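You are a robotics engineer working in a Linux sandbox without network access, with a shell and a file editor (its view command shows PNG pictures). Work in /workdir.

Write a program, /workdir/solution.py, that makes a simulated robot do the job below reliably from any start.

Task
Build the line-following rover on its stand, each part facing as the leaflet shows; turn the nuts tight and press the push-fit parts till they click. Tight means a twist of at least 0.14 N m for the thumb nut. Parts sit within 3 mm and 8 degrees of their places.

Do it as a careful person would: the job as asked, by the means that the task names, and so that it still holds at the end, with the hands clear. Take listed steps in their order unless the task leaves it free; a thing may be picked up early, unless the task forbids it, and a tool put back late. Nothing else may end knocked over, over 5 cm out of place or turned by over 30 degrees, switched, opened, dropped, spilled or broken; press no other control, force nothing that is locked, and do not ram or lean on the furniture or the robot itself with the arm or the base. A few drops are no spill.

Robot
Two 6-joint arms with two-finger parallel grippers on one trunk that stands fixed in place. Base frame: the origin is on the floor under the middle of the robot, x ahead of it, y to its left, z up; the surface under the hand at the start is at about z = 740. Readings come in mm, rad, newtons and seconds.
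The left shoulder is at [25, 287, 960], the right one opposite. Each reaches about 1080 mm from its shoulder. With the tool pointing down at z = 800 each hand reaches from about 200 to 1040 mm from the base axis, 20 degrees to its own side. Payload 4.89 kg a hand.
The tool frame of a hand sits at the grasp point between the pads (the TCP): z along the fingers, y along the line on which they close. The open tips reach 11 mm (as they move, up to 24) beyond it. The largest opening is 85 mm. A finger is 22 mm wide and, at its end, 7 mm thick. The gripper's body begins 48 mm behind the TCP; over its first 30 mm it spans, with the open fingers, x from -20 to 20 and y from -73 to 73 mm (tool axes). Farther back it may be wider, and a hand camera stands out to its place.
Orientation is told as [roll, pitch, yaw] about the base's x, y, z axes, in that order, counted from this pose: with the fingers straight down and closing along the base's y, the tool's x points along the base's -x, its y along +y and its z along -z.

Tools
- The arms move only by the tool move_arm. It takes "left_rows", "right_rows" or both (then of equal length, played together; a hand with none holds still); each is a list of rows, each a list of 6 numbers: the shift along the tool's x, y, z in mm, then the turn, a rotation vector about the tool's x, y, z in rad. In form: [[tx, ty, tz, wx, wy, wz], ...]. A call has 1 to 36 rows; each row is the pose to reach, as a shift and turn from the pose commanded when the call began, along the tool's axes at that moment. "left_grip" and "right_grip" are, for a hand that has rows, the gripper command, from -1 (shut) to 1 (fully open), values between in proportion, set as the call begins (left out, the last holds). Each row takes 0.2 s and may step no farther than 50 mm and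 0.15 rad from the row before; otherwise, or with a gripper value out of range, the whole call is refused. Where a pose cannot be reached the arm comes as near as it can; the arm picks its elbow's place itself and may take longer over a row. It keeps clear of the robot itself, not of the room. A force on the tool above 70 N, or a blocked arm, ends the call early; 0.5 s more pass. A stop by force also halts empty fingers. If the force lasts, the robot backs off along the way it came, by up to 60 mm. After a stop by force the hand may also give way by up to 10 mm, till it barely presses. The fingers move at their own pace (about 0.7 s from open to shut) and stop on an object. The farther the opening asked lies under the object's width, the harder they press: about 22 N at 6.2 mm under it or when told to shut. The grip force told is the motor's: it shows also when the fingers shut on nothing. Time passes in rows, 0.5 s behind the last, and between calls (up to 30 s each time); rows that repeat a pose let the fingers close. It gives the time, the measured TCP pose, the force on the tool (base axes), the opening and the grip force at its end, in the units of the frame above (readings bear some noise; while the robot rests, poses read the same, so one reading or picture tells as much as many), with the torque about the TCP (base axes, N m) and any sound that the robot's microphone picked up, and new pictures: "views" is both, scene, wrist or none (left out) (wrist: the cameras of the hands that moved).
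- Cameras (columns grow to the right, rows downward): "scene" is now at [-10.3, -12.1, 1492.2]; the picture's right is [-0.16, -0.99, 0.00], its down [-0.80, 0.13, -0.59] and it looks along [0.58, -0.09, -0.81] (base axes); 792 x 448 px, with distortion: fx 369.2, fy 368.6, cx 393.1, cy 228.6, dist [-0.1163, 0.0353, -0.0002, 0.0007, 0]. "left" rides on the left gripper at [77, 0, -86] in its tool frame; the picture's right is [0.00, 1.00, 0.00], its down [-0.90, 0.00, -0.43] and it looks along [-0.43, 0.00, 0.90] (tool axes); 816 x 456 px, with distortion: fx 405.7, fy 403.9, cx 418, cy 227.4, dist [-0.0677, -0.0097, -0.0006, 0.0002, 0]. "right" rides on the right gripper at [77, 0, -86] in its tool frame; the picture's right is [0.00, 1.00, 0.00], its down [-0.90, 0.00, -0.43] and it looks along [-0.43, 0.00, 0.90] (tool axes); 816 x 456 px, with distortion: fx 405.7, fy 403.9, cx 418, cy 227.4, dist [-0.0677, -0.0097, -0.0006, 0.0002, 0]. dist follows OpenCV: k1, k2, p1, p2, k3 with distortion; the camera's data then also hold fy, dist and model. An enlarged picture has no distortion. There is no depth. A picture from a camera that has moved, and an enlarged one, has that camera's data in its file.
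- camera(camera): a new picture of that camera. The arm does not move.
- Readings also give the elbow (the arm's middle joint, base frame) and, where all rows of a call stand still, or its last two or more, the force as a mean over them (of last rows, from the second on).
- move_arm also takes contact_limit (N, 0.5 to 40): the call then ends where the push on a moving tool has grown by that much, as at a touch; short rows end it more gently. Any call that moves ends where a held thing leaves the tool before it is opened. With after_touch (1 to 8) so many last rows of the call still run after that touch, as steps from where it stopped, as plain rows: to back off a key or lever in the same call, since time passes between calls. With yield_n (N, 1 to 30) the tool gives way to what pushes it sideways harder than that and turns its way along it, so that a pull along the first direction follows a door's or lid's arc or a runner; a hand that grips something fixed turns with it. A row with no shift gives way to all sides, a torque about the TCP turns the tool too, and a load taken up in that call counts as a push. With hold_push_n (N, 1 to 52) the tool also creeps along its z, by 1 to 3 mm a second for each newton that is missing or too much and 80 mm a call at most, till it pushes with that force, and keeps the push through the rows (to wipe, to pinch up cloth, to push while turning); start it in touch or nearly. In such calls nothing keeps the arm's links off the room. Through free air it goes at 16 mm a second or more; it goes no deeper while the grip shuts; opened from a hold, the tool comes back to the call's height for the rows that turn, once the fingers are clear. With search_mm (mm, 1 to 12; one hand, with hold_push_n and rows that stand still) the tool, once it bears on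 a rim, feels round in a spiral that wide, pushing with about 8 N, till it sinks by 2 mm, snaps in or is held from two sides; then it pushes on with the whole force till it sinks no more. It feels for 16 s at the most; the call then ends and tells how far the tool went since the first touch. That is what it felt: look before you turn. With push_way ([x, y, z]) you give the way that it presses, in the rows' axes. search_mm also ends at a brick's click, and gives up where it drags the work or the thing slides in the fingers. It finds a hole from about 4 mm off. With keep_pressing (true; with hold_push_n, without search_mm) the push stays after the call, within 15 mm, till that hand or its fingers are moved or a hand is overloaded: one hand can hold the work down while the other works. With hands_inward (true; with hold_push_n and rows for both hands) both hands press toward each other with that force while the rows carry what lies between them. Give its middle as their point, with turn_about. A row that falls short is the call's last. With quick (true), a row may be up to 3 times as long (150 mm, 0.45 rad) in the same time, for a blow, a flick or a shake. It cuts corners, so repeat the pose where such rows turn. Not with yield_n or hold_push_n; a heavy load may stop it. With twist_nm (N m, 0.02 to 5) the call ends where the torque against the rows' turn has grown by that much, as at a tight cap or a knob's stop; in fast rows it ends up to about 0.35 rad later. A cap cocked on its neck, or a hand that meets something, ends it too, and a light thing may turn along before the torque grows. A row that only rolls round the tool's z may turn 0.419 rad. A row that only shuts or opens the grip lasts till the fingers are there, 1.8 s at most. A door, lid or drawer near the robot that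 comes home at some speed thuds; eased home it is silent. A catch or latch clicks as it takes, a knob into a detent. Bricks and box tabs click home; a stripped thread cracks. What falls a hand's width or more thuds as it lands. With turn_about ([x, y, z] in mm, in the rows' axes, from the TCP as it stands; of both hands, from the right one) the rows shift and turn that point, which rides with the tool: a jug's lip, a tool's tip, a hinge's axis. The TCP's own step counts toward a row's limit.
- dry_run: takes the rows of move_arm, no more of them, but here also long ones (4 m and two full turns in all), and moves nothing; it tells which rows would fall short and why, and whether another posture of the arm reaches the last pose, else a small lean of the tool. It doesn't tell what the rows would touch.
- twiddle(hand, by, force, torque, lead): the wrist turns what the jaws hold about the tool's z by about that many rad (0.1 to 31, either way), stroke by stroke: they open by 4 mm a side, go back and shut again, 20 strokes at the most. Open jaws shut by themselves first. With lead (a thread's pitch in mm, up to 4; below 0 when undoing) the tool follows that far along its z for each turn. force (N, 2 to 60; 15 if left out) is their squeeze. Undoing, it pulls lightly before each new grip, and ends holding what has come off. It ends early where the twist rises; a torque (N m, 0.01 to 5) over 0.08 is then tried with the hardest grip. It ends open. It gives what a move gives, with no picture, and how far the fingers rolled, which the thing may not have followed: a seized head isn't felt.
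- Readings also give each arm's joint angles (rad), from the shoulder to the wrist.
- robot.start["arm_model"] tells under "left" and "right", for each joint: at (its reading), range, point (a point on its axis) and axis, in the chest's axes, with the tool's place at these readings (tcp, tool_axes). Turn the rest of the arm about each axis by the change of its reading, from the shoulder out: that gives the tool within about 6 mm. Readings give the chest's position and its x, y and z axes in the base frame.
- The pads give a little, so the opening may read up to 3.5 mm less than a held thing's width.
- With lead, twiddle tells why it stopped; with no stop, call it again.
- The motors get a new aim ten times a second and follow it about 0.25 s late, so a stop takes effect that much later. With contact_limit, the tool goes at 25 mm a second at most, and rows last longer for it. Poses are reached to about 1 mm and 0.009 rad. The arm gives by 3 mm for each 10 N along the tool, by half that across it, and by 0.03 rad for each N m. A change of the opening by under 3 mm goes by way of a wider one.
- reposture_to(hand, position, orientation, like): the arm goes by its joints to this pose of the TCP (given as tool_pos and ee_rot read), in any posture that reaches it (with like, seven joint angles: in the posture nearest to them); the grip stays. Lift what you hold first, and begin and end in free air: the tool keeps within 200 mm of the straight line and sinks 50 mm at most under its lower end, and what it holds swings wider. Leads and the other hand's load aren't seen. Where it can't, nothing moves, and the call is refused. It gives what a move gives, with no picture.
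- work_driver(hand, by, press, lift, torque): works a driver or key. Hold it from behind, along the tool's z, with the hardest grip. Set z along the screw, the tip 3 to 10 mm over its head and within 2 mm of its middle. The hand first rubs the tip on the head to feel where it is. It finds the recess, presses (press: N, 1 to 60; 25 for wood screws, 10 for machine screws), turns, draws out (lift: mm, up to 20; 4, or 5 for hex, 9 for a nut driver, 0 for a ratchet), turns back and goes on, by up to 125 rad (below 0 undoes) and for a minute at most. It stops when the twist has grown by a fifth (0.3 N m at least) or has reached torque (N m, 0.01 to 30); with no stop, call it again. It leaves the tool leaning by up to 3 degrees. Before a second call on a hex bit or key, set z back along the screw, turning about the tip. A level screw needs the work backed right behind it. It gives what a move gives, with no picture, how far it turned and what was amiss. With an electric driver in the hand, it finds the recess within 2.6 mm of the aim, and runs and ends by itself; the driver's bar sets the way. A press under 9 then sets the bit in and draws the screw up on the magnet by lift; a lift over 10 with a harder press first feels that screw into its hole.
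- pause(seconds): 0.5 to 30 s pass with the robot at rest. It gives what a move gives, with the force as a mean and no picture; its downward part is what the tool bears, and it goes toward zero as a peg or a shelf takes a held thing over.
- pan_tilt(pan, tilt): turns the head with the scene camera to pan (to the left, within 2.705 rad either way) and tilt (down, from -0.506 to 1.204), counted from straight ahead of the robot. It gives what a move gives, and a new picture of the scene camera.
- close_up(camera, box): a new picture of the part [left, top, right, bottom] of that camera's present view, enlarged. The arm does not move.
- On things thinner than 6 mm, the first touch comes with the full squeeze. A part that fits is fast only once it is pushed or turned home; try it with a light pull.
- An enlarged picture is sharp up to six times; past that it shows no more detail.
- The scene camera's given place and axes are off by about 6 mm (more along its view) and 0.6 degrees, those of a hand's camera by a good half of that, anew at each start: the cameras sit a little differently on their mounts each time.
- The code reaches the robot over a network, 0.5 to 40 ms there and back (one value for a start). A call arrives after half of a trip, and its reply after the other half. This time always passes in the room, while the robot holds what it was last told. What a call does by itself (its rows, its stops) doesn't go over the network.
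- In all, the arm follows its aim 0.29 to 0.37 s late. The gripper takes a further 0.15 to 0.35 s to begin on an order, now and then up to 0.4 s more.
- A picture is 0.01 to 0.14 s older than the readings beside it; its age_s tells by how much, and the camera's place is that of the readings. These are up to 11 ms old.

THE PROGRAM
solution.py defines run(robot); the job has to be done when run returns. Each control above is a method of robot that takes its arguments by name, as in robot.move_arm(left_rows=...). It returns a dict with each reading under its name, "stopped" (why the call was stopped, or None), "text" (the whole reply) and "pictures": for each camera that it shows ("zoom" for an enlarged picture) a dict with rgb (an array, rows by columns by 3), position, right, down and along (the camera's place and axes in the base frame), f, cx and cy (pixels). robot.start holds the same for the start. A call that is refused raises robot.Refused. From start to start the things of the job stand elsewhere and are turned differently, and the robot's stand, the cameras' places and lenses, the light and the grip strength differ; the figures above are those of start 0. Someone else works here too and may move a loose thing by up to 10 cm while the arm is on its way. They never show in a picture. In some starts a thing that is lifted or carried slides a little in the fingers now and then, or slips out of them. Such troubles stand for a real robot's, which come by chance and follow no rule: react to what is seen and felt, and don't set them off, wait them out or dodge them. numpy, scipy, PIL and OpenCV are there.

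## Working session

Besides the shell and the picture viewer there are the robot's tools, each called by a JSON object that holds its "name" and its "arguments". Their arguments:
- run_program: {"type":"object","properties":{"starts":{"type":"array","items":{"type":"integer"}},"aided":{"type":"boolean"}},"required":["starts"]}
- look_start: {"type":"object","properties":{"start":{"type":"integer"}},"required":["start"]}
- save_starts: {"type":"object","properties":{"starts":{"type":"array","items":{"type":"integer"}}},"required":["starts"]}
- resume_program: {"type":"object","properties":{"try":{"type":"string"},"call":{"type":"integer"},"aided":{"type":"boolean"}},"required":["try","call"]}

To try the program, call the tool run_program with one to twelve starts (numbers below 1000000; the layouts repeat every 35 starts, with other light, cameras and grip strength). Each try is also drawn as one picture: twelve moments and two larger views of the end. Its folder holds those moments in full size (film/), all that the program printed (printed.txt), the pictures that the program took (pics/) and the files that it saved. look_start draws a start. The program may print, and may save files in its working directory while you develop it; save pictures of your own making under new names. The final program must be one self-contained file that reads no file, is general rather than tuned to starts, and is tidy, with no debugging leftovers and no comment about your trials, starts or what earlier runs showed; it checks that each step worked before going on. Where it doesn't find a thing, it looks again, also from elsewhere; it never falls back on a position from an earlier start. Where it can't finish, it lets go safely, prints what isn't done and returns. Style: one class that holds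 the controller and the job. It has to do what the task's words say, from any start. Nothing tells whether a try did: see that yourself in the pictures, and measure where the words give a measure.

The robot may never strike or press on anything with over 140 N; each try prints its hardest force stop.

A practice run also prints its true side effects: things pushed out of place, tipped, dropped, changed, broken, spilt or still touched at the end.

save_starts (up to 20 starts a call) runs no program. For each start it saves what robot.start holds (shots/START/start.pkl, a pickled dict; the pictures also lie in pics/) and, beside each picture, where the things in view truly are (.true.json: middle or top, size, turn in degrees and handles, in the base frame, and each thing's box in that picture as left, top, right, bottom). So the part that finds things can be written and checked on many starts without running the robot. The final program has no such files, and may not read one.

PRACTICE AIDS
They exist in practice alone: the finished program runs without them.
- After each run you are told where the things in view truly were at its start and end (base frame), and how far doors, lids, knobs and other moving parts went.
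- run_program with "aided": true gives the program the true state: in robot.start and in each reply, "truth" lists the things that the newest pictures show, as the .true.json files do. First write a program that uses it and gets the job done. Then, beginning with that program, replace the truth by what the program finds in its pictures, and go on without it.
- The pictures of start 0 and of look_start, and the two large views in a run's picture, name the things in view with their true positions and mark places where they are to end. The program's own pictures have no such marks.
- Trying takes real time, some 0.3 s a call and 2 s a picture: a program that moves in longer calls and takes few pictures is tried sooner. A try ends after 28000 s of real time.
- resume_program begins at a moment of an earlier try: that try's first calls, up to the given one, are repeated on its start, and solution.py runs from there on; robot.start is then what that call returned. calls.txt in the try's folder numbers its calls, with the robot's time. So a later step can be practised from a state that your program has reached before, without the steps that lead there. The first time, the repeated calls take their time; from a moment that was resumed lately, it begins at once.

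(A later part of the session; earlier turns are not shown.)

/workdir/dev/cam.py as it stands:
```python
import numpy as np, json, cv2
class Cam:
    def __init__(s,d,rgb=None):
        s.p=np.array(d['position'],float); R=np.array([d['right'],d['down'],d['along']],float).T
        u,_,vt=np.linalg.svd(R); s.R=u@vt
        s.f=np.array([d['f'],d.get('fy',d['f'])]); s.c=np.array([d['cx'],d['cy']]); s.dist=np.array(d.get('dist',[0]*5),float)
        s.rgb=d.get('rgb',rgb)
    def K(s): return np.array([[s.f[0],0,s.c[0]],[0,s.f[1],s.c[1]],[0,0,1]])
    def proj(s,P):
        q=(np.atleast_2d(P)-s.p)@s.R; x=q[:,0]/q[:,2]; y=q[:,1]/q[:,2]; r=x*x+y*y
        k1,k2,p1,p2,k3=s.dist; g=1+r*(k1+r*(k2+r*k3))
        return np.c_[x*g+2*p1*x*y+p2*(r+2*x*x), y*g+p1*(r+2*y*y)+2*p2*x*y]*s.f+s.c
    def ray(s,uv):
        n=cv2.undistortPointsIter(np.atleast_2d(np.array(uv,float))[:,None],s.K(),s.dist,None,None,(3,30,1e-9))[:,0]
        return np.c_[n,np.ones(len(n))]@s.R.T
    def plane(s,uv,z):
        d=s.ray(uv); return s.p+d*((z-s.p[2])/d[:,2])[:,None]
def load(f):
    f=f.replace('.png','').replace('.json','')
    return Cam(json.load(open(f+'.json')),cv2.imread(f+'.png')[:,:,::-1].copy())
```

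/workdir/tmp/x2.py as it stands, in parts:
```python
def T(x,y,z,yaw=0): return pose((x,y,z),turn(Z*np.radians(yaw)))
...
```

```bash
cd /workdir; awk '/== ctrl/{exit} {print}' runs/008_start1/printed.txt | sed 's/ \[\] \[\]//; s/ \[\]$//; s/"stopped in row.*/ST/; s/  */ /g' | grep -v -E "^(stay|lift)" | cut -c1-200
```

```text
== blue
grip: d[-0.19 0.19 -0.12] F[-0.4, -1.1, -0.5] w20.6 g31.1
over: d[ 0.3 0.2 12.28] F[-0.9, 1.3, 0.1] w0.0 g24.0
touch: d[-0.1 0.1 -3.02] F[0.2, -0.3, 0.4] w0.0 g24.3
push10: d[-0.1 0.2 -9.52] F[-2.9, -1.5, 8.2] w0.0 g20.7
push20: d[ 0.1 0. -9.82] F[-5.3, -2.7, 19.9] w0.0 g21.0
push30: d[ 0.4 -0.7 -11.12] F[-4.9, -3.6, 30.0] w0.0 g24.4
push40: d[ 0.5 -0.7 -11.32] F[-7.5, -4.9, 39.9] w0.0 g24.6
open: d[ 1.5 -0.2 -10.12] F[0.1, 0.2, 0.1] w29.4 g0.0
== wheel
grip: d[ 0.5 -0.1 -0.34] F[-0.8, 0.2, 0.1] w54.8 g30.6
over: d[ 0.2 -24.3 -0.04] F[0.6, -0.2, 0.6] w54.8 g30.9
touch: d[-0.5 2.4 -1.24] F[0.4, -1.2, -0.5] w54.8 g30.3
push10: d[-0.2 3.8 -0.94] F[-1.4, -10.9, 0.6] w54.8 g30.3
push20: d[-0.2 4.1 -1.04] F[0.1, -22.1, 0.7] w54.8 g30.1
push30: d[ 0.3 4.4 -0.74] F[-1.1, -27.9, 1.1] w54.8 g30.4
push40: d[ 0.5 5.8 -0.64] F[-4.0, -41.0, 4.2] w54.8 g30.3
open: d[ 0.4 5.4 -0.54] F[0.1, -0.1, -0.8] w65.0 g0.1
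== sensor
grip: d[0. 0.4 0.37] F[0.6, 0.4, 0.0] w0.0 g24.9
over: d[-0.3 -0.5 10.67] F[0.5, -0.5, 0.1] w0.0 g25.2
touch: d[-0.1 -0.3 -4.03] F[0.7, 0.0, 1.0] w0.0 g21.0
push10: d[-1. -0.4 -9.63] F[-1.4, -1.6, 10.3] w0.0 g20.7
push20: d[-1. -0.4 -9.73] F[-3.6, -4.0, 22.4] w0.0 g21.4
push30: d[-1. -0.4 -9.73] F[-5.4, -5.5, 30.6] w0.0 g20.9
push40: d[-1. -0.4 -9.73] F[-8.7, -6.7, 41.1] w0.0 g20.7
open: d[-0.3 -0.6 -9.93] F[-0.2, -0.4, -1.0] w26.1 g0.1
== red
grip: d[ 0.39 -0.06 0.28] F[-0.6, -0.5, 0.3] w20.8 g31.2
over: d[-0.3 0. 11.78] F[-0.2, 1.2, -1.3] w20.8 g31.0
touch: d[-0.1 0.3 0.18] F[0.3, 0.7, 1.0] w20.8 g30.7 ['heard: snap', ST
push10: d[ 0. 0.2 -0.02] F[-2.0, 2.0, 10.2] w20.8 g31.0
push20: d[ 0.1 0. -0.12] F[-4.7, 3.5, 19.8] w20.8 g30.6
push30: d[ 0.1 0.2 -0.52] F[-4.7, 3.7, 28.5] w20.8 g31.4
push40: d[ 0.9 0. -4.42] F[-7.7, 6.0, 37.9] w21.3 g30.6
open: d[ 0.9 0. -3.92] F[0.3, 0.4, -0.2] w29.0 g0.0
== cell
grip: d[ 0.8 0.9 -1.04] F[0.2, -0.3, -0.1] w17.7 g31.0
over: d[ 0.8 -0.2 12.66] F[0.3, -0.3, 0.5] w17.7 g30.9
touch: d[0.1 0.3 8.86] F[-3.3, 0.5, 0.2] w17.7 g31.2 [ST
push10: d[0. 0. 7.06] F[-5.8, 1.6, 10.4] w17.7 g31.4
push20: d[ 0.3 -0.1 1.46] F[-7.2, 0.5, 19.4] w17.7 g30.6 ['heard: snap']
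push30: d[ 1.1 -0.1 -2.34] F[-9.3, 3.6, 30.7] w17.7 g31.4
push40: d[ 1.1 -0.1 -2.54] F[-10.4, 3.4, 39.1] w17.7 g30.6
open: d[ 1. -0.1 -2.34] F[0.9, -0.3, 0.8] w22.3 g0.0
== cell
grip: d[-0.5 -0.6 0.86] F[-0.4, 0.0, -0.2] w17.6 g30.6
over: d[ 0.1 0. 12.36] F[1.4, -1.2, 5.7] w17.6 g30.6
touch: d[0.5 0.2 6.46] F[0.8, -1.4, 0.0] w17.6 g31.3 [ST
push10: d[0.5 0.4 6.06] F[1.4, -2.3, 9.7] w17.6 g30.7
push20: d[0.8 0.2 2.26] F[-1.8, -0.3, 16.1] w17.6 g30.7
push30: d[ 1.3 0.3 -3.24] F[-5.2, 2.1, 28.6] w17.6 g30.7 ['heard: snap']
push40: d[ 1.4 0.3 -3.54] F[-5.1, 2.8, 38.9] w17.6 g30.8
open: d[ 2. 0.3 -3.54] F[-0.2, -0.2, -0.4] w22.5 g0.1
== spacer
grip: d[-0.1 0.3 0.02] F[0.3, 0.6, -0.2] w11.3 g30.4
over: d[ 0.1 0.1 51.52] F[0.4, 0.4, 0.0] w11.3 g31.0
touch: d[ 0.1 -0.6 44.22] F[-0.7, 0.0, -0.2] w11.3 g31.3 [ST
push5: d[ 0. 0. 27.82] F[0.1, -0.7, 0.0] w11.3 g31.0
open: d[ 0. 0. 27.82] F[0.5, 0.1, -0.4] w18.4 g0.0
== spacer
grip: d[-0.1 -0.3 0.02] F[0.0, 0.8, -0.9] w11.4 g31.3
over: d[ 0.6 -0.2 52.52] F[0.2, 0.6, -0.6] w11.4 g30.2
touch: d[ 0.9 -0.6 0.12] F[0.6, -1.0, 0.2] w11.4 g31.3 [ST
push5: d[ 1. -0.6 0.02] F[-0.5, 0.3, 4.8] w11.4 g31.0
open: d[ 1. -0.6 0.12] F[-1.1, 0.2, 0.1] w18.4 g0.1
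== spacer
grip: d[-0.7 -0.5 -0.58] F[0.3, -0.1, 0.5] w11.7 g31.1
over: d[ 0.2 -1.2 51.12] F[0.2, 0.6, -0.4] w11.7 g31.0
touch: d[ 0.4 -1. 46.42] F[-0.3, 2.3, 1.2] w11.7 g30.8 [ST
push5: d[ 0.4 -1.3 46.32] F[-0.8, 1.2, 4.2] w11.7 g30.6
open: d[ 0.4 -1.2 46.32] F[-0.2, -0.5, -0.2] w18.2 g0.1
== spacer
grip: d[ 0.8 -0.8 -0.88] F[0.0, -0.7, 0.0] w11.9 g30.8
over: d[ 0.3 0.7 52.02] F[0.2, -0.4, -0.7] w11.9 g30.7
touch: d[-0.1 0.3 2.62] F[0.0, -0.1, 1.4] w11.9 g30.9 [ST
push5: d[0. 0.3 2.52] F[-0.8, 1.2, 3.8] w11.9 g30.7
open: d[0. 0.3 2.72] F[0.5, 0.5, -0.6] w17.9 g0.0
== deck
grip: d[ 0.21 -1.23 0.71] F[0.4, 0.2, 1.9] w57.2 g30.8
over: d[-11.7 947.1 9.5] F[7.1, -9.8, -0.4] w56.7 g30.9
touch: d[-12.4 947.2 5. ] F[0.6, -1.5, -1.3] w56.7 g30.2 [ST
push5: d[-12.3 946.9 5.1] F[0.1, -1.5, -2.4] w56.7 g30.6
open: d[-12. 947.5 4.8] F[1.0, -1.1, -0.9] w67.3 g0.1
== nut
grip: d[0.2 0.8 0.04] F[0.2, -0.8, -0.1] w21.3 g30.9
over: d[-0.4 0. 6.14] F[0.5, -0.9, -0.8] w20.7 g31.1
touch: d[0.1 0.2 1.84] F[-0.1, -0.1, -1.3] w20.7 g30.7 [ST
push5: d[-0.5 0.5 -3.16] F[-1.3, 1.4, 4.5] w21.3 g30.7
twiddle: d[-0.9 -0.2 -7.36] F[0.2, 0.6, 0.2] w31.1 g0.1 ['fingers rolled: 17.977', 'strokes: 7']
[0.007, 0.003, -2.262] [0.0, -0.02, -0.01]
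twiddle: d[-0.3 0.5 -9.26] F[-0.2, 0.4, -0.8] w31.1 g0.0 ['fingers rolled: 15.708', 'strokes: 6']
[0.024, -0.007, -2.267] [0.0, 0.0, 0.04]
twiddle: d[-0.8 0. -9.86] F[-0.6, 0.2, -0.7] w30.7 g0.0 ['fingers rolled: 3.56', 'strokes: 4', 'stopped: the twist at the wrist rose to the torque asked for']
[-0.023, -0.012, 0.105] [-0.01, 0.03, 0.0]
== nut
grip: d[ 0.5 0.1 -0.06] F[0.7, -0.5, -0.1] w21.2 g30.7
over: d[0. 0. 6.14] F[-0.1, -0.1, 0.2] w20.6 g31.1
touch: d[-0.9 1.1 3.24] F[0.3, -0.1, 0.4] w20.6 g30.6 [ST
push5: d[-0.7 1.1 3.14] F[0.3, -0.3, 5.4] w20.6 g30.5
twiddle: d[-0.8 0.8 1.14] F[-0.3, 0.3, 1.9] w0.1 g25.6 ['fingers rolled: 2.269', 'strokes: 2', 'stopped: the grip shut on nothing']
[0.005, -0.003, 0.872] [0.0, 0.02, 0.04]
twiddle: d[-0.8 0.8 1.14] F[0.1, -0.3, 1.5] w0.1 g24.6 ['fingers rolled: 0.0', 'strokes: 0', 'stopped: the jaws are shut, and hold nothing']
[0.005, -0.003, 0.872] [0.0, 0.0, 0.03]
twiddle: d[-0.8 0.8 1.14] F[-0.2, 0.9, 1.9] w0.1 g25.2 ['fingers rolled: 0.0', 'strokes: 0', 'stopped: the jaws are shut, and hold nothing']
[0.005, -0.003, 0.872] [0.0, -0.05, 0.01]
```

View /workdir/runs/008_start1/film.png

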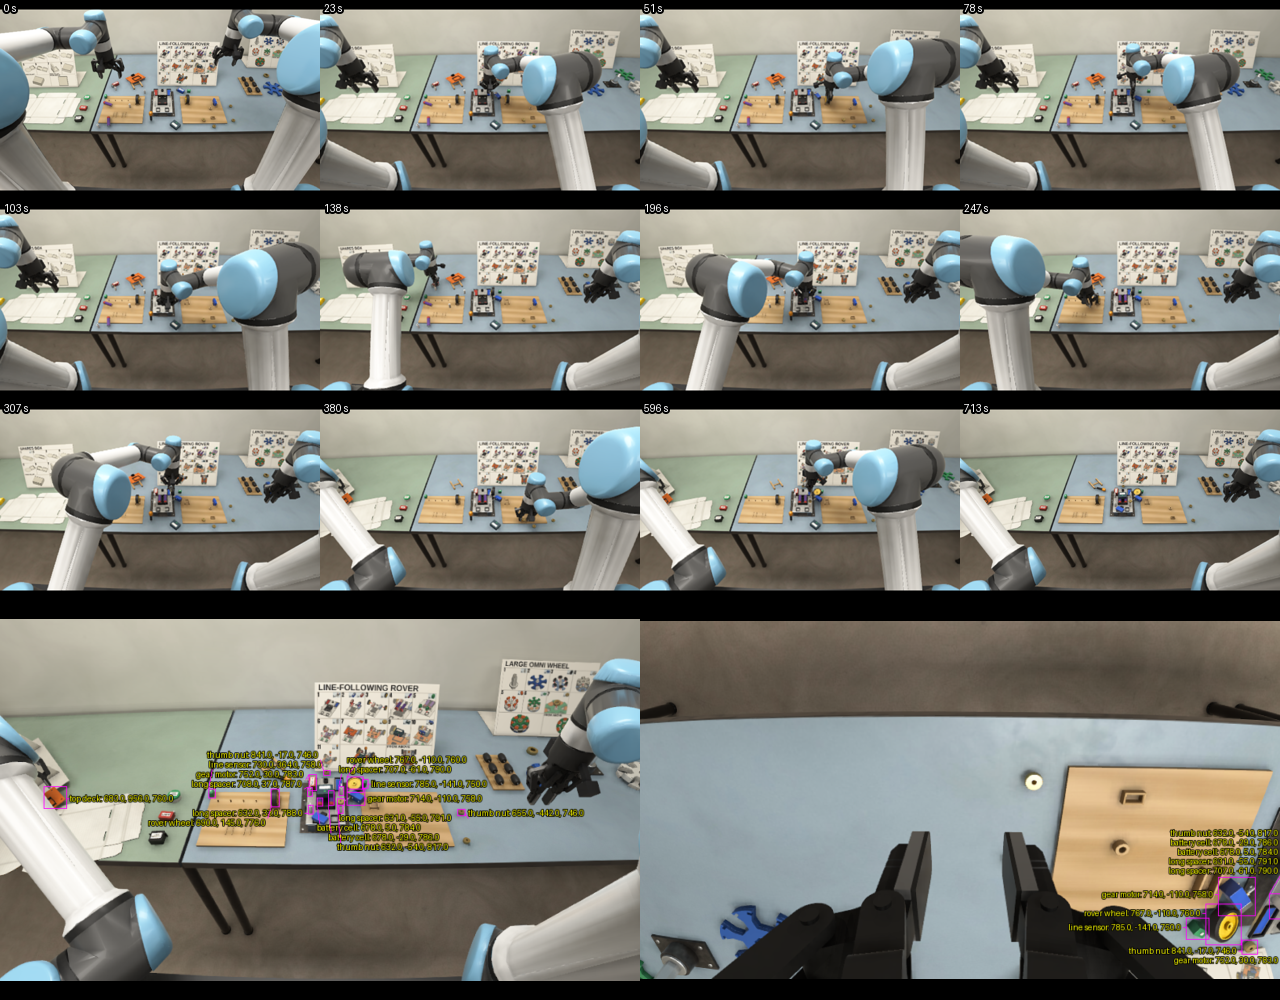

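```bash
cd /workdir
cat > tmp/c1.py <<'EOF'
import sys,pickle,cv2,numpy as np
sys.path.insert(0,'dev')
from cam import *
np.set_printoptions(precision=2,suppress=True,linewidth=170)
for s in (0,2,4,5,6,8):
    log=pickle.load(open(f'runs/006_start{s}/log.pkl','rb')); T=log[0]['truth']; T=T if isinstance(T,list) else T['things']
    S=np.mean([t['centre'] for t in T if 'wheel' in t['name']],0); out=[]
    for e in [log[i] for i in (1,2,3,5,6,7,8,9,10)]:
        c=Cam(e['pic']); r=[]
        for reg in ('table','wood'):
            if reg=='table': P=[(S[0]+x,S[1]+y,740) for x in (-190,-180,70,90,110) for y in range(-400,400,10) if abs(y)>90]
            else: P=[(S[0]+x,S[1]+y,748) for x in range(-140,20,10) for y in range(-360,360,10) if abs(y)>140]
            uv=c.proj(np.array(P)).astype(int); ok=(uv>0).all(1)&(uv[:,0]<790)&(uv[:,1]<(440 if e['tag']=='zoom' else 285))
            v=np.log(np.median(c.rgb[uv[ok,1],uv[ok,0]],0)) if ok.sum()>20 else np.full(3,np.nan)
            r+=[v[0]-v[1],v[2]-v[1]]
        out.append(e['tag'][0]+'%3.0f%4.0f%4.0f%4.0f'%tuple(np.array(r)*100))
    print(s,'|'.join(out).replace(' nan','   .').replace('nan','  .'))
EOF
python3 tmp/c1.py 2>/dev/null
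```

```text
0 z-12   5  16 -34|z-13   4  18 -38|z-12   5   .   .|l -3   0  20 -33|r-10   3  17 -29|l -5   0  20 -36|r-11   1  17 -32|l -6   0  14 -32|r -9   1  16 -33
2 z -3  -1  26 -42|z -4  -1  27 -45|z -3  -1  25 -40|l-11   2  15 -35|r-10  -1  20 -37|l-11   3  15 -35|r -8   0  19 -36|l-11   3  14 -24|r -9   2  19 -31
4 z-11   7  17 -31|z-12   5  18 -35|z-11   7  17 -32|l -7   4  18 -29|r-11   6  18 -31|l -6   4  19 -31|r-11   5  17 -28|l -5   3  19 -31|r -8   5  17 -29
5 z -7   4  21 -36|z -9   3  23 -39|z -7   4   .   .|l-16   0  14 -32|r -5   5  20 -32|l-10   3  15 -33|r -8   4  20 -32|l-10   4  15 -29|r -7   4  18 -30
6 z -5   4  22 -35|z -7   1  22 -39|z -6   5   .   .|l  2  -2  28 -36|r -3  -2  24 -39|l  7  -3  29 -39|r -3  -2  18 -38|l  6  -4  24 -34|r -1  -2  26 -37
8 z -8   4  19 -33|z -9   5  20 -36|z -9   5   .   .|l -8   4  17 -29|r -1   4  22 -33|l -6   1  18 -31|r -5   6  22 -30|l -8   5  15 -31|r -4   3  23 -32
```

```bash
cd /workdir && ls -R . | head -80 && cat src/a_geom.py src/b_shape.py
```

```text
.:
dev
pics
runs
shots
show_truth.py
solution.py
src
start0
tmp

./dev:
ba.py
base0.py
cam.py
dump.py
exp.py
lib.py
measure.py
mont.py
ortho.py
rect.py
survey0.py

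./pics:

./runs:
002_start1
003_start1
004_start1
005_start1
006_start0
006_start2
006_start3
006_start4
006_start5
006_start6
006_start7
006_start8
007_start1
008_start1

./runs/002_start1:
pics

./runs/002_start1/pics:
000_left.json
000_left.png
000_right.json
000_right.png
000_scene.json
000_scene.png

./runs/003_start1:
calls.txt
film
film.png
pics
printed.txt
solution.py

./runs/003_start1/film:
00_0s.png
01_0s.png
02_0s.png
03_0s.png
04_0s.png
05_0s.png
06_1s.png
07_1s.png
08_1s.png
09_1s.png
10_1s.png
11_1s.png

./runs/003_start1/pics:
000_left.json
000_left.png
000_right.json
"""Builds the line-following rover on its stand, step by step as the leaflet shows.

Lengths are in mm and angles in rad; a pose is a 4x4 matrix. The parts are found by
fitting their shapes to pictures, and seated by feel.
"""
import itertools
from types import SimpleNamespace as Record

import cv2
import numpy as np
from scipy.spatial.transform import Rotation

X, Y, Z = np.eye(3)


# ---------------------------------------------------------------- poses

def unit(v):
    v = np.asarray(v, float)
    return v / np.maximum(np.linalg.norm(v, axis=-1, keepdims=True), 1e-12)


def turn(vector):
    return Rotation.from_rotvec(vector).as_matrix()


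def turn_vector(matrix):
    return Rotation.from_matrix(matrix).as_rotvec()


def pose(place=(0, 0, 0), axes=np.eye(3)):
    matrix = np.eye(4)
    matrix[:3, :3], matrix[:3, 3] = axes, place
    return matrix


def inverse(matrix):
    return pose(-matrix[:3, 3] @ matrix[:3, :3], matrix[:3, :3].T)


def apply(matrix, points):
    return np.asarray(points, float) @ matrix[:3, :3].T + matrix[:3, 3]


def shifted(matrix, shift):
    return pose(matrix[:3, 3] + shift, matrix[:3, :3])


def between(a, b):
    """The smallest turn that takes direction a to direction b."""
    a, b = unit(a), unit(b)
    axis = np.cross(a, b)
    if np.linalg.norm(axis) < 1e-6 and a @ b < 0:
        return turn(np.pi * unit(np.cross(a, X if abs(a[0]) < 0.9 else Y)))
    return turn(unit(axis) * np.arctan2(np.linalg.norm(axis), a @ b))


def gap(a, b):
    """Distance and angle between two poses."""
    return np.linalg.norm(a[:3, 3] - b[:3, 3]), np.linalg.norm(turn_vector(a[:3, :3].T @ b[:3, :3]))


def downward(yaw=0.0, lean=0.0):
    """Tool axes with the fingers down; a positive lean turns the hand camera toward the vertical."""
    return turn(Z * yaw) @ turn(Y * lean) @ np.diag([-1.0, 1.0, -1.0])


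# ---------------------------------------------------------------- shapes

COLOURS = ['any', 'red', 'blue', 'green', 'purple', 'orange', 'yellow', 'teal', 'white', 'black', 'metal', 'brass',
           'wood', 'table']
COLOUR = {name: i for i, name in enumerate(COLOURS)}


def box(colour, centre, size, rounding=0.0):
    return Record(colour=COLOUR[colour], centre=np.array(centre, float), half=np.array(size, float) / 2, axis=None,
                  rounding=rounding)


def rod(colour, centre, axis, diameter, length, rounding=0.0):
    half = np.full(3, diameter / 2)
    half[axis] = length / 2
    return Record(colour=COLOUR[colour], centre=np.array(centre, float), half=half, axis=axis, rounding=rounding)


def frame(colour, centre, size, wall):
    """The four walls of a socket."""
    (x, y, z), (a, b, h) = centre, size
    return ([box(colour, (x, y + s * (b - wall) / 2, z), (a, wall, h)) for s in (1, -1)]
            + [box(colour, (x + s * (a - wall) / 2, y, z), (wall, b, h)) for s in (1, -1)])


def edges_of(solid, spacing):
    """Rows of (point, tangent, the two faces' normals, rounding) along a solid's edges; a rod's side has no faces."""
    rows, axes, r = [], np.eye(3), solid.rounding
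    flat = int(np.argmin(solid.half)) if solid.half.min() < 0.2 else None

    def along(k):
        n = max(2, int(2 * solid.half[k] / spacing + 0.5))
        return ((np.arange(n) + 0.5) / n * 2 - 1) * (solid.half[k] - r)

    if solid.axis is None:
        for k, a, b in itertools.product(range(3), (1, -1), (1, -1)):
            i, j = (k + 1) % 3, (k + 2) % 3
            if k == flat or (i == flat and a < 0) or (j == flat and b < 0):
                continue
            n1, n2 = a * axes[i], b * axes[j]
            core = solid.centre + n1 * (solid.half[i] - r) + n2 * (solid.half[j] - r)
            rows += [np.r_[core + t * axes[k], axes[k], n1, n2, r] for t in along(k)]
        return rows
    k, i, j = solid.axis, (solid.axis + 1) % 3, (solid.axis + 2) % 3
    n = max(12, 4 * int(np.pi * solid.half[i] / spacing / 2 + 0.5))
    for end, angle in itertools.product((1,) if flat == k else (1, -1), (np.arange(n) + 0.5) * 2 * np.pi / n):
        out = np.cos(angle) * axes[i] + np.sin(angle) * axes[j]
        core = solid.centre + end * axes[k] * (solid.half[k] - r) + out * (solid.half[i] - r)
        rows.append(np.r_[core, np.cross(axes[k], out), end * axes[k], out, r])
    if flat != k:
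        rows += [np.r_[solid.centre + t * axes[k], s * axes[k], np.zeros(6), solid.half[i]]
                 for s in (1, -1) for t in along(k)]
    return rows


def shape(solids, spacing=2.0):
    """A body made of axis-aligned boxes and rods."""
    edges = [edges_of(solid, spacing) for solid in solids]
    centre, half = np.array([s.centre for s in solids]), np.array([s.half for s in solids])
    low, high = (centre - half).min(0), (centre + half).max(0)
    return Record(solids=solids, centre=centre, half=half, colour=np.array([s.colour for s in solids]),
                  edges=np.concatenate(edges), owner=np.repeat(np.arange(len(solids)), [len(e) for e in edges]),
                  low=low, high=high, corners=np.array(list(itertools.product(*zip(low, high)))))


def cast(body, origin, rays):
    """For each solid of the body and each ray, how far along the ray it is met (inf if not)."""
    rays = np.where(np.abs(rays) < 1e-9, 1e-9, rays).T
    origin = np.reshape(np.transpose(origin), (3, -1))
    slope = 1 / rays
    depth = np.empty((len(body.solids), rays.shape[1]))
    for n, solid in enumerate(body.solids):
        start = origin - solid.centre[:, None]
        if solid.axis is None:
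            middle, reach = -start * slope, solid.half[:, None] * np.abs(slope)
            near, far = (middle - reach).max(0), (middle + reach).min(0)
        else:
            k, i, j = solid.axis, (solid.axis + 1) % 3, (solid.axis + 2) % 3
            a, b = rays[i] ** 2 + rays[j] ** 2, start[i] * rays[i] + start[j] * rays[j]
            square = b * b - a * (start[i] ** 2 + start[j] ** 2 - solid.half[i] ** 2)
            root = np.sign(square) * np.sqrt(np.abs(square))
            middle, reach = -start[k] * slope[k], solid.half[k] * np.abs(slope[k])
            near, far = np.maximum((-b - root) / a, middle - reach), np.minimum((root - b) / a, middle + reach)
        depth[n] = np.where((near <= far) & (far > 0), near, np.inf)
    return depth


def outline(body, eye):
    """The edge points of a body that show from the eye, with outward directions and the colours on either side."""
    core, tangent, n1, n2, r = np.split(body.edges, [3, 6, 9, 12], axis=1)
    sight = unit(core - eye)
    facing1, facing2 = (n1 * sight).sum(1), (n2 * sight).sum(1)
    side = ~n1.any(1)
    crease = (facing1 < 0) & (facing2 < 0)
    out = unit(np.cross(tangent, sight))
    out *= np.where(((n1 + n2) * out).sum(1) < 0, -1, 1)[:, None]
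    thin = body.half[body.owner].min(1) < 0.2
    out = np.where((thin & crease)[:, None], out * np.sign((np.where(
        body.half[body.owner].argmin(1)[:, None] == np.abs(n1).argmax(1)[:, None], n2, n1) * out).sum(1))[:, None], out)
    points = core + r * np.where(crease[:, None], (n1 + n2) * np.sqrt(0.5), out)
    crease &= ~thin
    index = np.nonzero(side | (facing1 < 0) | (facing2 < 0))[0]
    offset = points[index] + 0.3 * out[index] * ~crease[index, None] - eye
    depth = cast(body, eye, unit(offset))
    depth[body.owner[index], np.arange(len(index))] = np.inf
    nearest, distance = depth.min(0), np.linalg.norm(offset, axis=1)
    inner = body.colour[body.owner[index]]
    outer = np.where(crease[index], inner, np.where(np.isinf(nearest), 0, body.colour[depth.argmin(0)]))
    keep = (nearest > distance - 0.6) & ((inner != outer) | (crease[index] & (nearest > distance + 0.3)))
    index = index[keep]
    return Record(index=index, points=points[index], out=out[index], inner=inner[keep], outer=outer[keep],
                  crease=crease[index], all=points)
```

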